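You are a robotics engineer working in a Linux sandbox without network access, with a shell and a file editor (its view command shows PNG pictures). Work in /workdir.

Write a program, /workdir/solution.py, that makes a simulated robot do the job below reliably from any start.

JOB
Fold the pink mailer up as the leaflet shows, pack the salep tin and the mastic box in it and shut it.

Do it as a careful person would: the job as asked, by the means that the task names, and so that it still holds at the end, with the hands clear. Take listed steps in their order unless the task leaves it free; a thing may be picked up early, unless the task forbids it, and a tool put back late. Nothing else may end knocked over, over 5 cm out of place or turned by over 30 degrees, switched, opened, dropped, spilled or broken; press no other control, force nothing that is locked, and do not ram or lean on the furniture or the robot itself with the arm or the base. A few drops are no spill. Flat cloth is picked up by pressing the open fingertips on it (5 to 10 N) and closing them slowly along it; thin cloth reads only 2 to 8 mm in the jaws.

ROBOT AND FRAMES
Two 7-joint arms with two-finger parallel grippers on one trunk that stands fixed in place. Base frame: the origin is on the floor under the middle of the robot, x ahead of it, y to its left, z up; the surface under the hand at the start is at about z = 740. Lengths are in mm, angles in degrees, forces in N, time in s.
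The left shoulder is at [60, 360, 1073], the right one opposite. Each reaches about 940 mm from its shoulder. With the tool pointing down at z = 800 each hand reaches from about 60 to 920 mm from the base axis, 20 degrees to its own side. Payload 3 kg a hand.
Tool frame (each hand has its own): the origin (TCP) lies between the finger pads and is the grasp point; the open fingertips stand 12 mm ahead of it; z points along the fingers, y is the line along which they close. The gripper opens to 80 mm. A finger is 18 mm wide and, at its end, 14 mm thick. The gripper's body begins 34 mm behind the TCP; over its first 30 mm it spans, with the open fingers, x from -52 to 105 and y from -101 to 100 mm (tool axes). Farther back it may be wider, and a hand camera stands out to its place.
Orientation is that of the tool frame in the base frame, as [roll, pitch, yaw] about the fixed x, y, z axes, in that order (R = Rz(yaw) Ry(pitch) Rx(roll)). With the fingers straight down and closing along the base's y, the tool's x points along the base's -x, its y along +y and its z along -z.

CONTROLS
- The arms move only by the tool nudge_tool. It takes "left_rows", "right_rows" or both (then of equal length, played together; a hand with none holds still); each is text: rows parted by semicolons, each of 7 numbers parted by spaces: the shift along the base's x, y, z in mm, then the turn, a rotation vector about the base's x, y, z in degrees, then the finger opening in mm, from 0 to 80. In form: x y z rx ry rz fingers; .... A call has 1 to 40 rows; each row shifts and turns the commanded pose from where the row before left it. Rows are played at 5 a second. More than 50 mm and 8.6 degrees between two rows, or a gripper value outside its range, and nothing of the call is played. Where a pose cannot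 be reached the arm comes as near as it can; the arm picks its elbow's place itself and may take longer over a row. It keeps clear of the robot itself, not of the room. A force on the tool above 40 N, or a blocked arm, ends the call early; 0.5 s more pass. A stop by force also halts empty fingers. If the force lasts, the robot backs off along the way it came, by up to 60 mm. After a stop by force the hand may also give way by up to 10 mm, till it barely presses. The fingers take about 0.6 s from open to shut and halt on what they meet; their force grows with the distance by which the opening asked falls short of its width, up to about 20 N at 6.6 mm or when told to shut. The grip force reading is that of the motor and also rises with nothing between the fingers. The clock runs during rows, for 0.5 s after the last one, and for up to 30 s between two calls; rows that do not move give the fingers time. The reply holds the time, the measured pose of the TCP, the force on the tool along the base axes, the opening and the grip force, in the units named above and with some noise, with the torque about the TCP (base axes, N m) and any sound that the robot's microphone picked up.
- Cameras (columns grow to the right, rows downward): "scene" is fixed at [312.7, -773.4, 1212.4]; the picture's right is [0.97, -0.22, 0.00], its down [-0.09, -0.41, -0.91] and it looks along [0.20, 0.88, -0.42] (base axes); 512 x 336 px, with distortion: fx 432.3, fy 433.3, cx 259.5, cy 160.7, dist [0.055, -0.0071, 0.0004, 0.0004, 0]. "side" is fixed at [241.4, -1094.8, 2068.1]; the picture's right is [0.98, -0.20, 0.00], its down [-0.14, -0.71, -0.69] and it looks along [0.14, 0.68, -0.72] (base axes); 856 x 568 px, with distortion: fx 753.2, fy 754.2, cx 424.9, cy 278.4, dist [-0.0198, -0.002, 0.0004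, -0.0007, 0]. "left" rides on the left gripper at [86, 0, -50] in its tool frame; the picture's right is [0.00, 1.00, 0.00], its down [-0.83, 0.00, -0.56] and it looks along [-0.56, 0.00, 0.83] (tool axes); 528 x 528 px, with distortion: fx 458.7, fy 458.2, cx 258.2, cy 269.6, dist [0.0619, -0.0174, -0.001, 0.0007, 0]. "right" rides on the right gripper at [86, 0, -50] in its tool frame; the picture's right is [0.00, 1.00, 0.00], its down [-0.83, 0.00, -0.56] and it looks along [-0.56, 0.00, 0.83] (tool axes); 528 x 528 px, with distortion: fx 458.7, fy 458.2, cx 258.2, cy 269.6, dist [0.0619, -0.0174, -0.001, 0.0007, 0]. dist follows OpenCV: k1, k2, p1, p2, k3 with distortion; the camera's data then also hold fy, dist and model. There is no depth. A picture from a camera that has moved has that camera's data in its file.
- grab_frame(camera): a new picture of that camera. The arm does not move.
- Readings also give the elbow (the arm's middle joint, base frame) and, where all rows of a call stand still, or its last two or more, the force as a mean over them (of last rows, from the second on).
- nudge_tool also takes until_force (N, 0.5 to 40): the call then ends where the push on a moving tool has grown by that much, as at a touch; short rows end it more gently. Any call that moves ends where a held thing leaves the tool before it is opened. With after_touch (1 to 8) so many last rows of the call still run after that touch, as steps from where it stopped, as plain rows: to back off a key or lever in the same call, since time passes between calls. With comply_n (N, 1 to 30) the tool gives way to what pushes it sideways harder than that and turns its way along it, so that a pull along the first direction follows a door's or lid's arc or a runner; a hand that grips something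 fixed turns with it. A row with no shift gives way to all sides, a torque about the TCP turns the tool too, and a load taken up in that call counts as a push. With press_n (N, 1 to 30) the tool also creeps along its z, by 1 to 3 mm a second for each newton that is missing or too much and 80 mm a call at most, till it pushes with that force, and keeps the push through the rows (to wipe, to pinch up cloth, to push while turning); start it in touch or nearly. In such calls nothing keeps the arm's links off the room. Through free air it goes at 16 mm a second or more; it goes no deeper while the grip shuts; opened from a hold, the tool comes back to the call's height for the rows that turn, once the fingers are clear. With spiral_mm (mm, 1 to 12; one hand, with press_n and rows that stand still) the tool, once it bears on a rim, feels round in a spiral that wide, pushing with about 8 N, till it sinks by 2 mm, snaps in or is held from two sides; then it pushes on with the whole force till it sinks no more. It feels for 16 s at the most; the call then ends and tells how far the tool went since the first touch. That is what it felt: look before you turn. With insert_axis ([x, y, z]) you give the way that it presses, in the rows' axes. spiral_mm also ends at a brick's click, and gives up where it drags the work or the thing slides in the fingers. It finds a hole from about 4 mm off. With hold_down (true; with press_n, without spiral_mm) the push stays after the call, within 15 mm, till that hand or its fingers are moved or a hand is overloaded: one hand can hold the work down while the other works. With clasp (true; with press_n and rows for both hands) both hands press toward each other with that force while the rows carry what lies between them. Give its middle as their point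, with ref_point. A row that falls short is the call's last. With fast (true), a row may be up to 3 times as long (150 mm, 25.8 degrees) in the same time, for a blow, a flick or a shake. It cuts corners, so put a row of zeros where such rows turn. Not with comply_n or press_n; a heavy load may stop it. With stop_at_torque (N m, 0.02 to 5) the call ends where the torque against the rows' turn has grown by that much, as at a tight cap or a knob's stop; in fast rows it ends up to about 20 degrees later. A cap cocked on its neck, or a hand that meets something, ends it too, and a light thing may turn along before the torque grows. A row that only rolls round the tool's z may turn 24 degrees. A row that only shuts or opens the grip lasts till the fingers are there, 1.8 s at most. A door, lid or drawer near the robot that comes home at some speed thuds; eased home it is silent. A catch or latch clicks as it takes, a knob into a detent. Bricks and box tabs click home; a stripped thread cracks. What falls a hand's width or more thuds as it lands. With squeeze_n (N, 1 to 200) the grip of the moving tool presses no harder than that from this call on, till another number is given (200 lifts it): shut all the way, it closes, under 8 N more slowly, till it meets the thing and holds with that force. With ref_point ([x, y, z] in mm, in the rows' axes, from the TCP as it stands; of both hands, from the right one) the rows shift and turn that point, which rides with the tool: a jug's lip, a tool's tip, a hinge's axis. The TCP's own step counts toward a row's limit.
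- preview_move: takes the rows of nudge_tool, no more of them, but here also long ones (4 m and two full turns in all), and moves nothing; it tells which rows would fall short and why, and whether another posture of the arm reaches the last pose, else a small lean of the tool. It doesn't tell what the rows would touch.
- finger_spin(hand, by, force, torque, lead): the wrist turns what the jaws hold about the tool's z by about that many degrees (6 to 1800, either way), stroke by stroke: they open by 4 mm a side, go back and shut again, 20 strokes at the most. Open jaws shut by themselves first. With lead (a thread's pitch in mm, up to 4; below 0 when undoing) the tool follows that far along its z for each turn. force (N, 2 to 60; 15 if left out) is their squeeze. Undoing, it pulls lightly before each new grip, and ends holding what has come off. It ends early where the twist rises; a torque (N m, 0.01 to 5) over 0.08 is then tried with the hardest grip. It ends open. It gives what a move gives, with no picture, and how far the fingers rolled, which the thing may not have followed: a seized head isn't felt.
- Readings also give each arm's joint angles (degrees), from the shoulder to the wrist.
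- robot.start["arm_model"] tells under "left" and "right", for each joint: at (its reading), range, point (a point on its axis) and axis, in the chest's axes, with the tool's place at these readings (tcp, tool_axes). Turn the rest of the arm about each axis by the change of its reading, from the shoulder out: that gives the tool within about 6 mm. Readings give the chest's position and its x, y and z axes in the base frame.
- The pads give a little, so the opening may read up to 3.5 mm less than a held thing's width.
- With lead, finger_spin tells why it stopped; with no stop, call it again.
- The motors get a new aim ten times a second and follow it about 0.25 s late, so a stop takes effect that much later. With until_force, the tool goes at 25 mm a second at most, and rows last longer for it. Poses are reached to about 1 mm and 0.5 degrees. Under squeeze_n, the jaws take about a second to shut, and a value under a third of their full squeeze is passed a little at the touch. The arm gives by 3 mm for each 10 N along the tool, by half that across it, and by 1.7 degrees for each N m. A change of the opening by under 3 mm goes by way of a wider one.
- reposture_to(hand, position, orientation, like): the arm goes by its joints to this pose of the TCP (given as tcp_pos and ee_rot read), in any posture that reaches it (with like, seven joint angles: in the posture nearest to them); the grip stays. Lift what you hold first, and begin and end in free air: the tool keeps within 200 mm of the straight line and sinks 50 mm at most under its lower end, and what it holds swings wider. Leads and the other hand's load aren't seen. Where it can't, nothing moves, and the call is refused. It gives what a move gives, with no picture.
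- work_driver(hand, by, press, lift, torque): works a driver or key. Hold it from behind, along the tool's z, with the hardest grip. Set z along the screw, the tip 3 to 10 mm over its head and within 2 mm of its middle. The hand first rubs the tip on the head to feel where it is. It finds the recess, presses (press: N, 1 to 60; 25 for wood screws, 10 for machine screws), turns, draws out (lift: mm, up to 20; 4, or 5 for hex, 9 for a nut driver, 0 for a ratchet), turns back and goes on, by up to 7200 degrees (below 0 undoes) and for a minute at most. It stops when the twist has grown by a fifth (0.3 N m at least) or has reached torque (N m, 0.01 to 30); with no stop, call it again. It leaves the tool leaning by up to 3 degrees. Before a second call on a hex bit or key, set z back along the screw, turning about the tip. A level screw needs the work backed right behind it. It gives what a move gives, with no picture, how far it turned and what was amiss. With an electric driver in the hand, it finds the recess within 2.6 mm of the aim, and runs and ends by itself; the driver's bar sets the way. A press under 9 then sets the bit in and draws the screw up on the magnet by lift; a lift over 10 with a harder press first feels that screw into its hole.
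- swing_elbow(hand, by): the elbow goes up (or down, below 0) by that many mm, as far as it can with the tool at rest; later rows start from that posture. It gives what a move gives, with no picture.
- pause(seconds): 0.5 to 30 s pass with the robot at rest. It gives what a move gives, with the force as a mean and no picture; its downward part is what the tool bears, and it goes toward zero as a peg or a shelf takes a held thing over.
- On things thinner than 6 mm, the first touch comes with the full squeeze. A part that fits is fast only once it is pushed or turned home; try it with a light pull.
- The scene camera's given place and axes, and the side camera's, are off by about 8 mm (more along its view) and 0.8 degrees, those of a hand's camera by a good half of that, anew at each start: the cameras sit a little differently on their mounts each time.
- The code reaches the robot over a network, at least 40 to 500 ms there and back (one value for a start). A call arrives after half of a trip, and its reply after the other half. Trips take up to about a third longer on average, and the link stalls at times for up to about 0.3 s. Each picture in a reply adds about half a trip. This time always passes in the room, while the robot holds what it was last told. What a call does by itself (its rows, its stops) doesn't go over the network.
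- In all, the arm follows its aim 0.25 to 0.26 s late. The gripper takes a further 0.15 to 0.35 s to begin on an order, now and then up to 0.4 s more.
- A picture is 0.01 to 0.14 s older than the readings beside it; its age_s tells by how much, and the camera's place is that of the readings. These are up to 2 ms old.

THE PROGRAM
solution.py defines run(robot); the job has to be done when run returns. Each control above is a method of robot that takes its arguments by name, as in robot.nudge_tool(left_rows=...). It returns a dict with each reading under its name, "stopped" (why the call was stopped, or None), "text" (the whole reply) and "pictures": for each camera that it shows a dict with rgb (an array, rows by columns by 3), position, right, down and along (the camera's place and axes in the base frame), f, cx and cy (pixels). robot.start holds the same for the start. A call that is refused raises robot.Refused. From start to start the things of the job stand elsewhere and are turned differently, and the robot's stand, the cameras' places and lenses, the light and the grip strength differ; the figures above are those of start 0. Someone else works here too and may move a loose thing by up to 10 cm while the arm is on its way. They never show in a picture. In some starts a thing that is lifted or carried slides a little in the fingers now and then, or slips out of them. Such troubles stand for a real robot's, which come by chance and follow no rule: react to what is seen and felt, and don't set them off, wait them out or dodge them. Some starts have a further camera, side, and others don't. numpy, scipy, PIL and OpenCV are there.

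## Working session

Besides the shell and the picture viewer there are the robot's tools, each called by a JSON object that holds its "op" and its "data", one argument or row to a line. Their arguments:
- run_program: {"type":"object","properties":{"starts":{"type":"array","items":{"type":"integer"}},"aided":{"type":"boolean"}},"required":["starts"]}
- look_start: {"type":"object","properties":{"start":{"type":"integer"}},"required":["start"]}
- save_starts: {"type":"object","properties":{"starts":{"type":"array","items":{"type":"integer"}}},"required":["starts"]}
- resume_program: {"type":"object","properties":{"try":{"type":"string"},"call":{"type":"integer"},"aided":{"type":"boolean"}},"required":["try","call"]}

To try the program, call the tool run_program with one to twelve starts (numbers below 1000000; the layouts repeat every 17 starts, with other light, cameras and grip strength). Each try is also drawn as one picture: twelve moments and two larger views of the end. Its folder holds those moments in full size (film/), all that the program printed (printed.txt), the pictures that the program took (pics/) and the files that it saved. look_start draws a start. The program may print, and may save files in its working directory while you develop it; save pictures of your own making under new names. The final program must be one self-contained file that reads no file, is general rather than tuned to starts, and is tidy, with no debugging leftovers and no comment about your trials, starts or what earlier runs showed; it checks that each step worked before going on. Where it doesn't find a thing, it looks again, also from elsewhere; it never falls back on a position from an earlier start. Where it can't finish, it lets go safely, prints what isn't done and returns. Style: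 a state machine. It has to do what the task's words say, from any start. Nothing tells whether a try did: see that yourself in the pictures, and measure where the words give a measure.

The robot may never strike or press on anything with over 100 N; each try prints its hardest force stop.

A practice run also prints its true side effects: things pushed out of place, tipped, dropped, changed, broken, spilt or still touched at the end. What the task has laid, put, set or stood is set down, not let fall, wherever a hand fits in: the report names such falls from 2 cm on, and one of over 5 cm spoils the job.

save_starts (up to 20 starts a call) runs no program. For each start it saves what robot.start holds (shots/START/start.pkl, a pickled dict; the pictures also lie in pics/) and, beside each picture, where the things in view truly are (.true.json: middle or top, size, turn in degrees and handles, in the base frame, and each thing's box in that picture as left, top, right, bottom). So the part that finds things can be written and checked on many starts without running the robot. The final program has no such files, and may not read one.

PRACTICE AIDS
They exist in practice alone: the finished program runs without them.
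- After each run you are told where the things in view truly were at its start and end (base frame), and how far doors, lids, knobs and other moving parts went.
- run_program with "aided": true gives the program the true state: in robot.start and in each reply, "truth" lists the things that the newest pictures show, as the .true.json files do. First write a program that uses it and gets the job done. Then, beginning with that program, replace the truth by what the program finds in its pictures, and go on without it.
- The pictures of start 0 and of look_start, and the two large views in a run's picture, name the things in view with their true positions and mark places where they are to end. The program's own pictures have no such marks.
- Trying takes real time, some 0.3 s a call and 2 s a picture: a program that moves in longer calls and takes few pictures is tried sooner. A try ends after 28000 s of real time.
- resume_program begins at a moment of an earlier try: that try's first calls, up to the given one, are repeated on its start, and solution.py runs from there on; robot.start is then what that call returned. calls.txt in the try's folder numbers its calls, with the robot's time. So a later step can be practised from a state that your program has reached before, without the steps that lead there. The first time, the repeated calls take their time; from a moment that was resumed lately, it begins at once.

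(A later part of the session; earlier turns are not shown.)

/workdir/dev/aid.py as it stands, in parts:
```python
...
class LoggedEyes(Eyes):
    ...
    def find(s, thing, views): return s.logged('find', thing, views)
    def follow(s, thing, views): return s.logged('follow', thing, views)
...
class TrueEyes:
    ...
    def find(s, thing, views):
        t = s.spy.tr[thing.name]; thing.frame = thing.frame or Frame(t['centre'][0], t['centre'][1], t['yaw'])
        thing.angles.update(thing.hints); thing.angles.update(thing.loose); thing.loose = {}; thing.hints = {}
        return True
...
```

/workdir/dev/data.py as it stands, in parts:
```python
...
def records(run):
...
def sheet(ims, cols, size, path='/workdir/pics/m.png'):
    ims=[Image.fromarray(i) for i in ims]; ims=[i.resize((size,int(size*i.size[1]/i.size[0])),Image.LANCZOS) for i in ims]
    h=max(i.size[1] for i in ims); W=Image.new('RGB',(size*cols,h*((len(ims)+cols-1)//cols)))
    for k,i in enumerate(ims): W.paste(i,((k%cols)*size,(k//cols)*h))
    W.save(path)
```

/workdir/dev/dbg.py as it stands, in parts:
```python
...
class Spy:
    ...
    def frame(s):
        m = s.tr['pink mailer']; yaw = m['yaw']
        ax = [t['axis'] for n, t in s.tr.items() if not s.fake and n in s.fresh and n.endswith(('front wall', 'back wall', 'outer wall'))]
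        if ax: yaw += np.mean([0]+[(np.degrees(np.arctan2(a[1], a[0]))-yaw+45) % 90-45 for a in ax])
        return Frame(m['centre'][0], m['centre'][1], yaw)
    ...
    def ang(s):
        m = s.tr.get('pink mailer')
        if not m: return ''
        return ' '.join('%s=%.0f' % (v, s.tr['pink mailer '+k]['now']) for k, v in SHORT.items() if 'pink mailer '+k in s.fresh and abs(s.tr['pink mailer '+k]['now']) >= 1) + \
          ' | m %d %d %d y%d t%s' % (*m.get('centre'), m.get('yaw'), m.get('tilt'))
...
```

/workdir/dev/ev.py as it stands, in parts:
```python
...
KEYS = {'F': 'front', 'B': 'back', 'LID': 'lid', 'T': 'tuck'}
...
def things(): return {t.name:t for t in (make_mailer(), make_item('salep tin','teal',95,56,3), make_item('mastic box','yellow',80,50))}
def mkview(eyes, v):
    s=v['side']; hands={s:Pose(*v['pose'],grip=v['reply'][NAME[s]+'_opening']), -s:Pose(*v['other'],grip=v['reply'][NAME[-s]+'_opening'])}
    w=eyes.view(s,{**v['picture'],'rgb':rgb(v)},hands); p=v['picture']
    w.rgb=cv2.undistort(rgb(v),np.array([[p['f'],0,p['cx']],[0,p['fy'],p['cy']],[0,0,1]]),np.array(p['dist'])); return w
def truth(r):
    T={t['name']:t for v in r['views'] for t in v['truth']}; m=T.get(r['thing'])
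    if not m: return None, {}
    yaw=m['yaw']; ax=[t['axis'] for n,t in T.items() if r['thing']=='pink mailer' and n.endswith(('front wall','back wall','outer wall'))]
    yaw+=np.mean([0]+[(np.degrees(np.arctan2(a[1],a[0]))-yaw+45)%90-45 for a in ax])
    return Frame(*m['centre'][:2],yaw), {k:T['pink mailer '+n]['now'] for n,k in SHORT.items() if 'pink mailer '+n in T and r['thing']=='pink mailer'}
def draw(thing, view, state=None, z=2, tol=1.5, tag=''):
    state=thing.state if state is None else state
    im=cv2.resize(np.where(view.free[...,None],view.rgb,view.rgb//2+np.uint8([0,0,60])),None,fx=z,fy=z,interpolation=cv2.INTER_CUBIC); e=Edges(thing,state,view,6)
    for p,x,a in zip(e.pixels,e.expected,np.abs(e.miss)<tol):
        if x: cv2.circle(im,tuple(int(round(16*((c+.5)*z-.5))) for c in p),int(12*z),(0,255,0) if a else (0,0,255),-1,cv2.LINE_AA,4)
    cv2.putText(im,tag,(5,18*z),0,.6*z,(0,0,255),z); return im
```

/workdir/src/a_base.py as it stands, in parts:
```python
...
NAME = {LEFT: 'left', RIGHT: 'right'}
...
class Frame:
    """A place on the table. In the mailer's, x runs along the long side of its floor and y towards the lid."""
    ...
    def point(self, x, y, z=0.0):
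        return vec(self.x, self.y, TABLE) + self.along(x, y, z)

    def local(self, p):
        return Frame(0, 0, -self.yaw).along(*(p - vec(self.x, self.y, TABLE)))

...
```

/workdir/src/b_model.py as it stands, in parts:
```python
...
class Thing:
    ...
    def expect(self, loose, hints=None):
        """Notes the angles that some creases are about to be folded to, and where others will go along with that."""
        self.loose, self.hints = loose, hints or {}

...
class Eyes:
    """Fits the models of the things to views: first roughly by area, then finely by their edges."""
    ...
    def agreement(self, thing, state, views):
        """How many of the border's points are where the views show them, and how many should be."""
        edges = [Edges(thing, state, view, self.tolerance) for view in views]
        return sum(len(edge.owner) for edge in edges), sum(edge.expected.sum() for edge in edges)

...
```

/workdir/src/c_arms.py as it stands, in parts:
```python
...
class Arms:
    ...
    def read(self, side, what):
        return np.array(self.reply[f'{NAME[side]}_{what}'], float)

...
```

```bash
cd /workdir; cat dev/aid.py dev/dbg.py dev/y1.py dev/y3.py dev/data.py dev/ev.py dev/v2.py; cat a.sh s.sh dd.sh m.py; cat dev/sub.py
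```

```text
# ---- development only: eyes that log what they find beside the truth, and a stand-in for dry runs
import pickle
KEYS = {'F': 'front', 'B': 'back', 'LID': 'lid', 'T': 'tuck'}
for _k, _s in (('l', LEFT), ('r', RIGHT)):
    KEYS.update({_k+'fe': ('front ear', _s), _k+'be': ('back ear', _s), _k+'o': ('outer', _s), _k+'t': ('top', _s), _k+'i': ('inner', _s), _k+'w': ('wing', _s)})
class LoggedEyes(Eyes):
    def __init__(s, spy, job): super().__init__(); s.spy = spy; s.job = job; s.q = None
    def view(s, side, picture, hands):
        v = super().view(side, picture, hands); P = lambda h: (h.p, h.az, h.lean, h.tilt)
        v.rec = dict(side=side, picture={k: w for k, w in picture.items() if k != 'rgb'}, pose=P(hands[side]), other=P(hands[-side]), truth=[s.spy.tr[n] for n in s.spy.fresh], call=s.spy.n,
                     reply={k: w for k, w in s.job.arms.reply.items() if k.startswith(('left_', 'right_'))})
        return v
    def accept(s, thing, state, views, least):
        s.q = s.agreement(thing, state, views); return super().accept(thing, state, views, least)
    def logged(s, kind, thing, views):
        f = thing.frame; s.q = None
        fn = [q.function for q in inspect.stack(0)[2:] if q.function not in ('<listcomp>', '<genexpr>', 'look', '<lambda>', 'sees')][0]
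        with open('looks.pkl', 'ab') as o:
            pickle.dump(dict(kind=kind, step=fn, thing=thing.name, frame=f and (f.x, f.y, f.yaw), floor=thing.floor, angles=dict(thing.angles), loose=thing.loose, hints=thing.hints, truth=dict(s.spy.tr),
                             offsets=dict(s.offsets), calibrated=s.calibrated, views=[v.rec for v in views]), o)
        t0 = time.process_time(); ok = getattr(Eyes, kind)(s, thing, views)
        T = {t['name']: t for v in views for t in v.rec['truth']}; out = 'EYES %s %s %s %s %s %.1fs' % (fn, kind, thing.name[:6], ok, s.q and '%d/%d' % s.q, time.process_time()-t0)
        m = T.get(thing.name)
        if m and thing.frame:
            yaw = m['yaw']; ax = [t['axis'] for n, t in T.items() if thing.angles and n.endswith(('front wall', 'back wall', 'outer wall'))]
            yaw += np.mean([0]+[(np.degrees(np.arctan2(a[1], a[0]))-yaw+45) % 90-45 for a in ax])
            d = Frame(*m['centre'][:2], yaw).local(thing.frame.point(0, 0)); out += ' d %.1f %.1f %.1f |' % (d[0], d[1], (thing.frame.yaw-yaw+90) % 180-90)
            if thing.angles: out += ' '.join('%s %.0f/%.0f' % (k, thing.angles[KEYS[k]], T['pink mailer '+n]['now']) for n, k in SHORT.items() if 'pink mailer '+n in T and abs(thing.angles[KEYS[k]]-T['pink mailer '+n]['now']) > 2.5)
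            elif s.job.mailer.frame: out += ' in box %s %.0f tilt %s' % (fm(s.job.box.local(np.array(m['centre']))), wrap(m['yaw']-s.job.box.yaw), m.get('tilt'))
        s.spy.log(out); return ok
    def find(s, thing, views): return s.logged('find', thing, views)
    def follow(s, thing, views): return s.logged('follow', thing, views)
    def calibrate(s, thing, views): return s.logged('calibrate', thing, views)
class TrueEyes:
    calibrated = False
    def __init__(s, spy, job): s.spy = spy; s.job = job
    def view(s, *a): pass
    def find(s, thing, views):
        t = s.spy.tr[thing.name]; thing.frame = thing.frame or Frame(t['centre'][0], t['centre'][1], t['yaw'])
        thing.angles.update(thing.hints); thing.angles.update(thing.loose); thing.loose = {}; thing.hints = {}
        return True
    follow = find
    def calibrate(s, thing, views): s.calibrated = True
def layout(robot):
    places = [(422,156),(657,-51),(635,32),(558,-9),(564,6),(547,-9),(534,-22),(586,116),(636,-12),(505,-98),(575,128),(477,75),(462,-149),(570,213),(600,-2),(599,77),(585,81)]
    m = [t for t in robot.start['truth'] if t['name'] == 'pink mailer'][0]
    return int(np.linalg.norm(np.array(places)-m['centre'][:2], axis=1).argmin())
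def aided_job(robot):
    spy = Spy(robot); job = Job(spy); job.eyes = (TrueEyes if spy.fake else LoggedEyes)(spy, job)
    if spy.fake: robot.job = job
    return spy, job
_Setback = Setback
class Setback(_Setback):
    def __init__(s, why):
        super().__init__(why)
        with open('log.txt', 'a') as f: print('SETBACK', why, file=f)
# ---- development only
import inspect, time
fm = lambda v: '['+' '.join('%.1f' % x for x in v)+']'
SHORT = {'front wall':'F','back wall':'B','lid':'LID','tuck flap':'T','left front ear':'lfe','right front ear':'rfe','left back ear':'lbe','right back ear':'rbe',
 'left outer wall':'lo','left wall top':'lt','left inner wall':'li','right outer wall':'ro','right wall top':'rt','right inner wall':'ri','left lid wing':'lw','right lid wing':'rw'}
class Spy:
    def __init__(s, robot):
        s.robot = robot; s.start = robot.start; s.Refused = robot.Refused; s.n = 0; s.tr = {}; s.seen = {}; s.moved = -1; s.take(robot.start); s.tag = ''; s.fake = type(robot).__name__ == 'Fake'
    def log(s, *a):
        if type(s.robot).__name__ == 'Fake': print(*a)
        else:
            with open('log.txt', 'a') as f: print(*a, file=f)
    def take(s, r):
        s.fresh = set()
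        for t in r.get('truth', []): s.tr[t['name']] = t; s.fresh.add(t['name']); s.seen[t['name']] = s.n
    def frame(s):
        m = s.tr['pink mailer']; yaw = m['yaw']
        ax = [t['axis'] for n, t in s.tr.items() if not s.fake and n in s.fresh and n.endswith(('front wall', 'back wall', 'outer wall'))]
        if ax: yaw += np.mean([0]+[(np.degrees(np.arctan2(a[1], a[0]))-yaw+45) % 90-45 for a in ax])
        return Frame(m['centre'][0], m['centre'][1], yaw)
    def expect(s, G=None, **angles):
        if type(s.robot).__name__ == "Fake": s.robot.expect(G, angles); s.take(s.robot.reply())
    def angle(s, k):
        return [s.tr.get('pink mailer '+n, {'now': 72})['now'] for n, v in SHORT.items() if v == k][0]
    def ang(s):
        m = s.tr.get('pink mailer')
        if not m: return ''
        return ' '.join('%s=%.0f' % (v, s.tr['pink mailer '+k]['now']) for k, v in SHORT.items() if 'pink mailer '+k in s.fresh and abs(s.tr['pink mailer '+k]['now']) >= 1) + \
          ' | m %d %d %d y%d t%s' % (*m.get('centre'), m.get('yaw'), m.get('tilt'))
    def __getattr__(s, name):
        def call(**kw):
            r = getattr(s.robot, name)(**kw); s.n += 1; s.take(r); out = []
            if name != 'grab_frame': s.moved = s.n-2
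            fr = [f for f in inspect.stack(0)[1:] if f.function not in ('move', 'go', 'press', 'call', 'both', '<lambda>', '<listcomp>', 'grip', 'wait', 'picture')][0]
            F = s.frame() if 'pink mailer' in s.tr else Frame(0, 0, 0)
            for h in ('left', 'right'):
                if h+'_rows' in kw or kw.get('hand') == h:
                    out.append('%s%s f%s g%.1f' % (h[0].upper(), fm(F.local(np.array(r[h+'_tcp_pos']))), fm(Frame(0,0,-F.yaw).along(*r[h+'_force'])), r[h+'_opening']))
            snd = [l[:170] for l in r['text'].split('\n') if not l.startswith(('left_', 'right_', 'chest', 'clock', 'stops so far')) and "joints allow" not in l] if name != 'grab_frame' else [kw['camera']]
            s.log('#%d %s:%d%s t=%.0f %s | %s %s' % (s.n, fr.function, fr.lineno, s.tag, r.get('clock', 0), ' '.join(out), s.ang(), ' / '.join(snd))); s.tag = ''
            if 'left_joint angles' in r and type(s.robot).__name__ != 'Fake':
                with open('q.txt', 'a') as f: print(s.n, *[v for h in ('left', 'right') for v in (*r[h+'_joint angles'], r[h+'_opening'])], file=f)
            return r
        return call
def run(robot):
    spy, job = aided_job(robot); work(job, robot.Refused)
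def run(robot):
    spy, job = aided_job(robot); n = layout(robot)
    if n in (1, 9):
        latch, count = job.latch, [0]
        def faulty(side):
            count[0] += 1
            if count[0] != (2 if n == 1 else 1): return latch(side)
            a = job.arms; a.grip(side, 70); a.go({side: [a.aim[side].up(80)]})
            if spy.fake: job.mailer.loose = {('outer', side): 51, ('top', side): 37, ('inner', side): 69}
        job.latch = faulty
    if spy.fake:
        shut, tries = job.steer_lid, [0]
        def steer():
            shut(); tries[0] += 1
            if tries[0] == 1: job.mailer.loose = {'back': 85, 'lid': 58, 'tuck': 40}
        job.steer_lid = steer
    work(job, robot.Refused)
import pickle, numpy as np, glob, os
from PIL import Image
def records(run):
    out=[]
    with open(f'/workdir/runs/{run}/looks.pkl','rb') as f:
        while True:
            try: out.append(pickle.load(f))
            except EOFError: break
    files=sorted((f for f in glob.glob(f'/workdir/runs/{run}/pics/*.png') if not os.path.basename(f).startswith('000_')), key=lambda f:int(os.path.basename(f).split('_')[0]))
    calls=sorted({v['call'] for r in out for v in r['views']})
    if len(files)!=len(calls): print('count differs',run,len(files),len(calls))
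    m=dict(zip(calls,files))
    for r in out:
        for v in r['views']:
            v['file']=m.get(v['call'])
            assert v['file'] is None or ('left' if v['side']<0 else 'right') in v['file']
    return out
def rgb(v): return np.array(Image.open(v['file']).convert('RGB'))
def sheet(ims, cols, size, path='/workdir/pics/m.png'):
    ims=[Image.fromarray(i) for i in ims]; ims=[i.resize((size,int(size*i.size[1]/i.size[0])),Image.LANCZOS) for i in ims]
    h=max(i.size[1] for i in ims); W=Image.new('RGB',(size*cols,h*((len(ims)+cols-1)//cols)))
    for k,i in enumerate(ims): W.paste(i,((k%cols)*size,(k//cols)*h))
    W.save(path)
"""Offline checks of the vision on recorded looks."""
import sys, time; sys.path.insert(0,'/workdir/dev')
from data import *
exec(open('/workdir/src/a_base.py').read()+open('/workdir/src/b_model.py').read())
SHORT = {'front wall':'F','back wall':'B','lid':'LID','tuck flap':'T','left front ear':'lfe','right front ear':'rfe','left back ear':'lbe','right back ear':'rbe',
 'left outer wall':'lo','left wall top':'lt','left inner wall':'li','right outer wall':'ro','right wall top':'rt','right inner wall':'ri','left lid wing':'lw','right lid wing':'rw'}
KEYS = {'F': 'front', 'B': 'back', 'LID': 'lid', 'T': 'tuck'}
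for _k, _s in (('l', LEFT), ('r', RIGHT)):
    KEYS.update({_k+'fe': ('front ear', _s), _k+'be': ('back ear', _s), _k+'o': ('outer', _s), _k+'t': ('top', _s), _k+'i': ('inner', _s), _k+'w': ('wing', _s)})
def things(): return {t.name:t for t in (make_mailer(), make_item('salep tin','teal',95,56,3), make_item('mastic box','yellow',80,50))}
def mkview(eyes, v):
    s=v['side']; hands={s:Pose(*v['pose'],grip=v['reply'][NAME[s]+'_opening']), -s:Pose(*v['other'],grip=v['reply'][NAME[-s]+'_opening'])}
    w=eyes.view(s,{**v['picture'],'rgb':rgb(v)},hands); p=v['picture']
    w.rgb=cv2.undistort(rgb(v),np.array([[p['f'],0,p['cx']],[0,p['fy'],p['cy']],[0,0,1]]),np.array(p['dist'])); return w
def truth(r):
    T={t['name']:t for v in r['views'] for t in v['truth']}; m=T.get(r['thing'])
    if not m: return None, {}
    yaw=m['yaw']; ax=[t['axis'] for n,t in T.items() if r['thing']=='pink mailer' and n.endswith(('front wall','back wall','outer wall'))]
    yaw+=np.mean([0]+[(np.degrees(np.arctan2(a[1],a[0]))-yaw+45)%90-45 for a in ax])
    return Frame(*m['centre'][:2],yaw), {k:T['pink mailer '+n]['now'] for n,k in SHORT.items() if 'pink mailer '+n in T and r['thing']=='pink mailer'}
def draw(thing, view, state=None, z=2, tol=1.5, tag=''):
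    state=thing.state if state is None else state
    im=cv2.resize(np.where(view.free[...,None],view.rgb,view.rgb//2+np.uint8([0,0,60])),None,fx=z,fy=z,interpolation=cv2.INTER_CUBIC); e=Edges(thing,state,view,6)
    for p,x,a in zip(e.pixels,e.expected,np.abs(e.miss)<tol):
        if x: cv2.circle(im,tuple(int(round(16*((c+.5)*z-.5))) for c in p),int(12*z),(0,255,0) if a else (0,0,255),-1,cv2.LINE_AA,4)
    cv2.putText(im,tag,(5,18*z),0,.6*z,(0,0,255),z); return im
exec(open('/workdir/dev/ev.py').read())
run=sys.argv[1]; show=[int(a) for a in sys.argv[2:]]; R=records(run); eyes=Eyes(); T=things(); ims=[]
for i,r in enumerate(R):
    th=T[r['thing']]; V=[mkview(eyes,v) for v in r['views']]; f,ang=truth(r); t=time.time()
    if r['kind']!='find':
        if r['thing']!='pink mailer' or r['step'] in ('turn','raise_back'): th.frame=Frame(*r['frame'])
        th.floor=r['floor']; th.expect(r['loose'],r['hints'])
    eyes.quality=None; ok=getattr(eyes,r['kind'])(th,V); t=time.time()-t
    out='%2d %-11s %-6s %s %-5s %-10s %.1fs'%(i,r['step'],r['thing'][:6],''.join(NAME[v.side][0] for v in V)[:2].ljust(2),ok,eyes.quality and '%d/%d'%eyes.quality[:2],t)
    if f and th.frame:
        d=f.local(th.frame.point(0,0)); out+=' d %5.1f %5.1f %5.1f |'%(d[0],d[1],(th.frame.yaw-f.yaw+90)%180-90)
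        out+=' '.join('%s %.0f/%.0f'%(k,th.angles[KEYS[k]],a) for k,a in ang.items() if abs(th.angles[KEYS[k]]-a)>2.5)
    if not show: print(out)
    if i in show: print(out); ims+=[draw(th,v,tag=str(i)) for v in V if th.frame]
    if show and i>=max(show): break
if ims: sheet(ims,min(3,len(ims)),640)
#!/bin/bash
# a.sh files: program with the development hooks
cd /workdir; cat src/*.py dev/dbg.py dev/aid.py "$@" > solution.py; python3 -m py_compile solution.py
#!/bin/bash
# s.sh RUN from to : log without the angles that are not of interest ($X = regex of angles to drop)
W=400 ./l.sh $1 $2 $3 | sed -E "s/ (${X:-[lr][fb]e|[lr][oti]})=[-0-9]+//g; s/stopped in row ([0-9]+) \((.)[a-z ]*\): the held thing left.*/LEFT \1/" | cut -c1-${W:-170}
#!/bin/bash
# dd.sh STARTS: compact dry run
export OMP_NUM_THREADS=1 OPENBLAS_NUM_THREADS=1
printf "%s\n" "$@" | xargs -P2 -I{} sh -c './d.sh {} > /tmp/d{}.txt'
for s in "$@"; do cat /tmp/d$s.txt | grep -v -E " [lr].cam-table 1[0-9]@[0-9]*$" | sed -E 's/:[0-9]+ +/ /; s/@[0-9]+//g' | awk '{k=$0; sub(/^#[0-9]+ /,"",k); if(k!=p) printf "%s | ", $0; p=k} END{print ""}' | cut -c1-${W:-420}; done
import sys,glob
from PIL import Image
# montage: m.py rundir [cols] [size] [first] [last]
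d=sys.argv[1]; cols=int(sys.argv[2]) if len(sys.argv)>2 else 3; sz=int(sys.argv[3]) if len(sys.argv)>3 else 500
fs=[f for f in sorted(glob.glob(glob.glob('runs/'+d+'*')[0]+'/pics/*.png')) if not f.split('/')[-1].startswith('000_')]
a=int(sys.argv[4]) if len(sys.argv)>4 else 0; b=int(sys.argv[5]) if len(sys.argv)>5 else len(fs)
fs=fs[a:b]; print([f.split('/')[-1] for f in fs])
ims=[Image.open(f).convert('RGB') for f in fs]
ims=[i.resize((sz,int(sz*i.size[1]/i.size[0])),Image.LANCZOS) for i in ims]
h=max(i.size[1] for i in ims)
W=Image.new('RGB',(sz*cols,h*((len(ims)+cols-1)//cols)))
for k,i in enumerate(ims): W.paste(i,((k%cols)*sz,(k//cols)*h))
W.save('pics/m.png')
def sub(path, pairs):
    s=open(path).read()
    for a,b in pairs:
        assert s.count(a)==1,(s.count(a),a)
        s=s.replace(a,b)
    open(path,'w').write(s)
```

```bash
cd /workdir; cat > dev/v7.py <<'EOF'
"""v7.py RUN [indices to draw]: replays the mailer's looks of a run with the present vision, carrying its own estimates on."""
exec(open('/workdir/dev/ev.py').read())
run=sys.argv[1]; show=[int(a) for a in sys.argv[2:]]; R=records(run); eyes=Eyes(); T=things(); ims=[]
import os
Q=[None]; acc=eyes.accept
def accept(thing,state,views,least):
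    Q[0]=eyes.agreement(thing,state,views); return acc(thing,state,views,least)
eyes.accept=accept
last=None; first=int(os.environ.get('FROM',0))
for i,r in enumerate(R):
    if r['thing']!='pink mailer' or not r['calibrated']: continue
    th=T[r['thing']]; calls=[v['call'] for v in r['views']]
    if calls==last: continue
    last=calls; eyes.offsets=r['offsets']; eyes.calibrated=True
    if i<first: continue
    if th.frame is None: th.frame=Frame(*r['frame']); th.angles=dict(r['angles'])
    if r['step'] in ('turn','raise_back'): th.frame=Frame(*r['frame'])
    V=[mkview(eyes,v) for v in r['views']]; f,ang=truth(r); t=time.process_time()
    if r['loose']: th.expect(r['loose'],r['hints'])
    ok=eyes.follow(th,V) or (eyes.find(th,V) and 'found'); t=time.process_time()-t
    out='%2d %-11s %s %-5s %-8s %2.0f%% %.1fs'%(i,r['step'][:11],''.join(NAME[v.side][0] for v in V)[:2].ljust(2),ok,'%d/%d'%Q[0],100*Q[0][0]/max(1,Q[0][1]),t)
    if f and th.frame:
        d=f.local(th.frame.point(0,0)); out+=' d %4.1f %4.1f %4.1f |'%(d[0],d[1],(th.frame.yaw-f.yaw+90)%180-90)
        out+=' '.join('%s %.0f/%.0f'%(k,th.angles[KEYS[k]],a) for k,a in ang.items() if abs(th.angles[KEYS[k]]-a)>float(os.environ.get('TH',4)))
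    if not show or i in show: print(out,flush=True)
    if i in show: ims+=[draw(th,v,tag=str(i)) for v in V if th.frame]
    if show and i>=max(show): break
if ims: sheet(ims,min(3,len(ims)),640)
EOF
cat > v.sh <<'EOF'
#!/bin/bash
# v.sh RUNS...: offline vision on these runs
export OMP_NUM_THREADS=1 OPENBLAS_NUM_THREADS=1
printf "%s\n" "$@" | xargs -P2 -I{} sh -c 'python3 dev/v7.py {} > /tmp/v_{}.txt 2>&1'
for s in "$@"; do echo "== $s"; grep -E "${G:-\| *[a-zA-Z]|False|found|Error}" /tmp/v_$s.txt | cut -c1-170; done
EOF
chmod +x v.sh; time ./v.sh 057_start{0,4,9,1,8,12,6,13}
```

```text
== 057_start0
21 fold_side   lr True  585/612  96% 1.9s d  0.3 -0.4 -0.6 |ri 96/90
22 get_ready   r  True  253/265  95% 0.6s d  0.5 -0.4 -0.4 |ri 96/90
23 fold_wing   r  True  274/292  94% 0.9s d -0.6  0.2 -0.5 |ri 96/90 rw 94/89
24 get_ready   lr True  595/628  95% 0.7s d -0.1  0.4 -0.5 |ri 96/90
25 get_ready   l  True  245/251  98% 0.6s d  0.1  0.7 -0.4 |ri 96/90
26 fold_wing   l  True  251/289  87% 1.2s d  0.1  1.9 -0.3 |li 96/89 ri 96/90 lw 86/23
27 fold_tuck   lr True  582/727  80% 1.6s d -0.2  0.0 -0.5 |T 56/50 li 96/89 ri 96/90 lw 86/23
30 stow        r  True  305/343  89% 0.5s d -0.0 -0.3 -0.5 |T 56/50 li 96/89 lw 86/23
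32 leave       lr True  573/703  82% 0.8s d -0.2 -0.2 -0.5 |ri 96/90 lw 86/23
36 stow        l  True  270/355  76% 0.6s d -0.1  0.6 -0.4 |ri 96/90 lw 86/23
38 leave       lr True  578/703  82% 1.0s d -0.1 -0.2 -0.6 |ri 96/90 lw 86/23
40 get_ready   r  True  281/305  92% 0.7s d  0.0 -0.5 -0.5 |li 96/89 ri 96/90 lw 86/23
41 recover     lr True  545/631  86% 1.6s d  0.0  0.3 -0.4 |ri 96/90 lw 86/-3
42 get_ready   r  True  263/308  85% 0.5s d  0.2 -0.2 -0.4 |li 96/90 ri 96/90 lw 86/-3 rw 93/89
43 reopen_lid  r  True  258/294  88% 1.2s d -0.2  0.2 -0.7 |li 96/90 ri 96/91 lw 86/-3
44 recover     lr True  519/717  72% 2.1s d  0.1 -0.7 -0.2 |LID 11/-16 T 76/85 li 96/90 ri 96/91 lw 86/-4 rw 91/82
45 get_ready   r  True  272/369  74% 0.5s d -0.3  1.0 -1.1 |B 74/90 LID 10/-16 T 75/85 li 96/90 ri 96/91 lw 86/-4
46 recover     lr True  544/657  83% 1.9s d  0.5  0.3 -0.7 |LID -3/-10 li 96/90 ri 96/91 lw 86/-4 rw 87/82
47 get_ready   r  True  338/369  92% 0.5s d -0.4  1.4 -1.1 |li 96/90 ri 96/91 lw 86/-4
48 shut_lid    lr True  581/662  88% 1.7s d  0.1 -0.2 -0.5 |ri 96/86 lw 86/-27 rw 84/89
== 057_start4
14 raise_back  l  True  254/261  97% 1.3s d  0.2 -0.5  0.4 |T 7/2
20 fold_side   lr True  615/659  93% 1.6s d  0.1 -0.6  0.5 |rt 90/85
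21 get_ready   l  True  301/308  98% 0.4s d  0.1 -0.6  0.4 |rt 90/85
22 fold_side   lr True  584/608  96% 1.8s d -0.5  0.2  0.4 |li 96/90 rt 90/85
23 get_ready   l  True  258/267  97% 0.5s d -0.1  0.7  0.4 |li 96/90 rt 90/85
24 fold_wing   l  True  270/285  95% 1.0s d  0.6  0.0  0.3 |li 96/90 rt 90/85 lw 94/90
25 get_ready   lr True  573/607  94% 0.8s d  0.4  0.1  0.3 |li 96/90 rt 90/85
26 get_ready   r  True  238/247  96% 0.5s d -0.4  0.8  0.2 |li 96/90 rt 90/85
27 fold_wing   r  True  251/267  94% 0.9s d  0.2 -0.0  0.2 |li 96/90
28 fold_tuck   lr True  617/647  95% 1.8s d -0.1 -0.1  0.6 |T 20/49 rt 90/85
29 recover     lr True  616/650  95% 1.0s d -0.1  0.0  0.5 |T 20/49 li 96/90 rt 89/85
30 get_ready   r  True  268/281  95% 0.7s d -0.2  0.5  0.5 |li 96/90 rt 90/85
31 recover     lr True  629/657  96% 1.8s d  0.1 -0.4  0.4 |rt 90/85
34 stow        r  True  312/331  94% 0.5s d  0.2 -0.4  0.4 |li 96/90 rt 90/85
36 leave       lr True  637/674  95% 0.7s d  0.2 -0.4  0.4 |rt 90/85
40 recover     lr True  633/666  95% 0.8s d  0.2 -0.5  0.5 |rt 90/85
44 stow        l  True  318/332  96% 0.5s d -0.2 -0.4  0.4 |rt 90/85
46 leave       lr True  634/662  96% 0.7s d -0.0 -0.3  0.4 |li 96/90 rt 90/85
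48 get_ready   l  True  280/291  96% 0.6s d -0.4 -0.0  0.3 |li 96/90 rt 90/85
49 shut_lid    lr True  533/563  95% 1.8s d -0.1  0.5  0.2 |li 96/90 rt 90/85
== 057_start9
23 fold_side   lr True  591/681  87% 1.7s d -0.1  0.5 -0.1 |rbe 88/83 rt 26/56 ri 59/28
24 recover     lr True  593/672  88% 0.7s d -0.4  0.6 -0.1 |rbe 87/83 rt 26/56 ri 59/28
25 get_ready   r  True  234/252  93% 0.5s d -1.6  1.0 -0.2 |ri 59/28
30 get_ready   l  True  236/254  93% 0.5s d  1.1  0.9  0.5 |lfe 87/83
31 fold_side   lr True  573/655  87% 1.8s d -0.4  0.6  0.0 |lt 55/6 li 62/86
32 recover     lr True  539/650  83% 0.7s d -0.9  0.5  0.1 |lfe 88/84 lt 52/6 li 62/86
33 get_ready   l  True  223/245  91% 0.5s d  1.0  0.3  0.2 |lfe 88/84
34 recover     lr False 228/369  62% 7.0s d -11.0 233.7 -85.8 |lt 52/-5 li 62/94
36 recover     lr False 163/235  69% 5.4s d -11.0 233.7 -85.8 |li 62/94
38 recover     lr False 233/435  54% 7.2s d -11.0 233.7 -85.8 |lt 52/-5 li 62/94
== 057_start1
19 fold_side   lr True  621/669  93% 1.4s d  0.9 -0.4 -0.6 |lt 90/81
20 get_ready   r  True  301/308  98% 0.5s d  0.5 -0.9 -0.5 |lt 90/81
21 fold_side   lr True  541/612  88% 1.7s d  1.9 -0.8 -0.6 |rbe 87/83 lt 90/81 rt -1/56 ri 86/29
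22 recover     lr True  544/618  88% 0.7s d  1.9 -0.4 -0.7 |lt 90/81 rt -1/56 ri 86/29
23 get_ready   r  True  226/239  95% 0.5s d -0.9 -0.4 -0.7 |lt 90/81
24 fold_side   lr True  572/612  93% 1.9s d  0.8 -0.9 -0.5 |lt 89/81
25 get_ready   r  True  255/264  97% 0.5s d  0.6 -0.9 -0.3 |lt 89/81
26 fold_wing   r  True  283/294  96% 1.0s d  1.2 -0.4 -0.6 |lt 89/81
27 get_ready   lr True  587/633  93% 1.0s d  1.1 -0.5 -0.6 |lt 89/81
28 get_ready   l  True  250/257  97% 0.7s d  1.8  0.4 -0.3 |lt 90/81
29 fold_wing   l  True  267/280  95% 0.9s d  1.8  0.4 -0.1 |lt 90/81
30 fold_tuck   lr True  690/822  84% 2.0s d  0.8 -0.4 -0.5 |T 62/51 lt 90/81
33 stow        r  True  364/415  88% 0.6s d  0.7 -0.3 -0.4 |T 62/51 lt 90/81
35 leave       lr True  667/789  85% 0.7s d  0.8 -0.3 -0.5 |T 62/51 lt 89/81
39 stow        l  True  311/366  85% 0.6s d  1.5  0.3 -0.1 |T 62/51 lt 90/81
41 leave       lr True  659/782  84% 0.8s d  0.6 -0.3 -0.6 |T 62/51 lt 89/81
43 get_ready   r  True  325/373  87% 0.5s d  1.0  0.2 -0.7 |lt 89/81
44 shut_lid    lr True  519/550  94% 2.1s d  1.3  0.2 -0.2 |lt 89/81
== 057_start8
19 fold_side   lr True  641/673  95% 1.4s d -0.1 -0.2 -0.3 |rt 90/81
20 get_ready   l  True  304/312  97% 0.4s d  0.9 -0.5 -0.2 |rt 90/81
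21 fold_side   lr True  595/622  96% 1.3s d -0.1 -0.1 -0.4 |rt 90/81
22 get_ready   l  True  258/267  97% 0.6s d  0.2  0.2 -0.2 |rt 90/81
23 fold_wing   l  True  272/287  95% 1.0s d  0.3 -0.5 -0.1 |rt 90/81
24 get_ready   lr True  587/619  95% 1.0s d  0.7 -0.5 -0.2 |rt 90/81
26 fold_wing   r  True  267/281  95% 1.2s d -0.1  0.1 -0.4 |rt 90/81
27 fold_tuck   lr True  641/705  91% 1.5s d  0.9 -0.6 -0.2 |rt 90/82
30 stow        r  True  307/355  86% 0.5s d  0.9 -0.5 -0.2 |rt 90/82
32 leave       lr True  626/691  91% 0.7s d  0.9 -0.5  0.1 |rt 90/82
36 stow        l  True  346/360  96% 0.4s d  0.7 -0.2  0.1 |rt 90/82
38 leave       lr True  635/698  91% 0.8s d  0.8 -0.4 -0.0 |rt 89/82
40 get_ready   l  True  291/303  96% 0.5s d  0.7  0.1  0.2 |rt 89/82
41 recover     lr True  645/680  95% 1.5s d  0.6 -0.6 -0.0 |rt 90/82
42 get_ready   l  True  269/289  93% 0.5s d  0.4 -0.6 -0.0 |rt 90/82
43 reopen_lid  l  True  277/288  96% 1.0s d  0.6 -0.3 -0.0 |rt 90/82
44 recover     lr True  707/736  96% 1.9s d  0.2 -0.4 -0.1 |rt 90/82
45 get_ready   l  True  318/327  97% 0.5s d  0.1 -0.0 -0.0 |rt 90/82
46 shut_lid    lr True  525/549  96% 1.5s d  0.1 -0.5 -0.1 |rt 90/82
== 057_start12
22 get_ready   r  True  302/309  98% 0.4s d -0.3 -0.4  0.4 |lt 90/86
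23 fold_side   lr True  602/629  96% 1.4s d  0.4  0.3  0.5 |lt 90/85
24 get_ready   r  True  257/267  96% 0.5s d -0.7 -0.4  0.6 |lt 90/85 rt 90/86
25 fold_wing   r  True  267/281  95% 1.0s d -0.2  0.5  0.4 |lt 90/85 rt 90/85
26 get_ready   lr True  598/629  95% 0.7s d  0.2  0.1  0.6 |lt 90/85 rt 90/85
27 get_ready   l  True  244/254  96% 0.5s d  0.6  0.4  0.7 |rt 90/85
28 fold_wing   l  True  254/271  94% 1.1s d  1.6  0.2  0.7 |rt 90/85 lw 94/88
29 fold_tuck   lr True  656/687  95% 1.7s d -0.5 -0.3  0.4 |lt 90/85 rt 90/85
32 stow        r  True  311/326  95% 0.5s d -0.4 -0.0  0.3 |lt 90/85 rt 90/85
34 leave       lr True  671/705  95% 0.7s d -0.3 -0.4  0.4 |lt 90/85 rt 89/85
38 stow        l  True  338/363  93% 0.5s d -0.3 -0.3  0.4 |lt 90/85 rt 89/85
40 leave       lr True  648/680  95% 0.7s d -0.5 -0.6  0.4 |lt 90/85 rt 90/85
42 get_ready   r  True  277/299  93% 0.5s d -0.4 -0.2  0.2 |lt 90/85 rt 90/85
43 recover     lr True  653/695  94% 1.7s d -0.5  0.0  0.4 |lt 90/85 rt 90/85
44 get_ready   r  True  285/300  95% 0.6s d -0.5  0.2  0.3 |lt 90/85
45 reopen_lid  r  True  329/339  97% 0.9s d -0.4 -0.1  0.4 |lt 90/85
46 shut_lid    lr True  566/604  94% 1.8s d  0.3  0.2  0.5 |lt 90/85 rt 90/85
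== 057_start6
18 raise_back  r  True  283/291  97% 0.9s d -0.8  0.5 -0.2 |T 5/-2
19 crease_back r  True  287/314  91% 0.6s d -0.9  1.0  0.1 |T 4/-2
20 fold_ears   r  True  334/346  97% 1.4s d -1.3  0.8  0.0 |T 4/-2
21 get_ready   lr True  667/689  97% 0.7s d -1.1  0.3 -0.3 |T 3/-2
22 get_ready   l  True  267/276  97% 0.4s d -0.2  0.3  0.2 |T 3/-2
26 fold_side   lr True  599/625  96% 1.6s d -0.4  0.8  0.1 |ri 96/90
27 get_ready   r  True  252/261  97% 0.6s d -0.9  1.3  0.1 |ri 96/90
28 fold_wing   r  True  273/292  93% 1.1s d -0.6  0.6 -0.2 |ri 96/90
29 get_ready   lr True  606/639  95% 0.8s d -0.4  0.5 -0.0 |ri 96/90
30 get_ready   l  True  250/256  98% 0.7s d -0.5  0.9  0.0 |ri 96/90
31 fold_wing   l  True  265/278  95% 0.9s d -0.3  0.2  0.1 |ri 96/90
32 fold_tuck   lr True  692/782  88% 1.8s d -0.2  0.5  0.2 |T 62/52
35 stow        r  True  357/408  88% 0.6s d -0.7  1.0  0.0 |T 62/52
37 leave       lr True  693/774  90% 0.8s d -0.3  0.7  0.1 |T 62/52 ri 95/90
41 stow        l  True  341/378  90% 0.6s d -0.2  1.0  0.2 |T 62/52 ri 95/90
43 leave       lr True  707/786  90% 0.9s d -0.4  0.7  0.1 |T 62/52 ri 96/90
45 get_ready   r  True  316/363  87% 0.4s d -0.5  1.2 -0.1 |ri 96/90
46 shut_lid    lr True  574/623  92% 1.7s d -0.6  1.3  0.3 |ri 96/91
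== 057_start13
21 fold_side   lr True  576/604  95% 1.5s d  1.2  0.7 -0.1 |ri 96/90
22 get_ready   r  True  250/260  96% 0.5s d  1.1  0.4  0.2 |ri 96/90
23 fold_wing   r  True  273/287  95% 1.2s d  0.6  0.5  0.0 |ri 96/91
24 get_ready   lr True  598/623  96% 0.7s d  0.6  0.7  0.0 |ri 96/91
25 get_ready   l  True  250/256  98% 0.5s d  0.5  1.3  0.1 |ri 96/91
26 fold_wing   l  True  256/270  95% 1.0s d  0.5  1.1  0.3 |ri 96/91
32 leave       lr True  635/702  90% 0.7s d  0.9  1.0 -0.2 |ri 96/91
36 stow        l  True  318/332  96% 0.5s d  1.1  1.5 -0.0 |ri 96/91
40 get_ready   r  True  284/307  93% 0.5s d  1.2  0.3 -0.2 |ri 96/91
41 shut_lid    lr True  524/551  95% 1.5s d  1.4  0.9  0.3 |ri 96/91
real	2m16.917s
user	4m17.895s
sys	0m4.048s
```

```bash
cd /workdir; export OMP_NUM_THREADS=1; (FROM=24 python3 dev/v7.py 057_start0 26 27 && cp pics/m.png pics/a.png); (FROM=27 python3 dev/v7.py 057_start4 28 && cp pics/m.png pics/b.png); (FROM=29 python3 dev/v7.py 057_start1 30 && cp pics/m.png pics/c.png)
```

```text
26 fold_wing   l  True  251/289  87% 0.9s d  0.1  1.9 -0.3 |li 96/89 ri 96/90 lw 86/23
27 fold_tuck   lr True  582/727  80% 1.5s d -0.2  0.0 -0.5 |T 56/50 li 96/89 ri 96/90 lw 86/23
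28 fold_tuck   lr True  617/647  95% 1.5s d -0.1 -0.1  0.6 |T 20/49 rt 90/85
30 fold_tuck   lr True  690/822  84% 1.5s d  0.8 -0.4 -0.5 |T 62/51 lt 90/81
```

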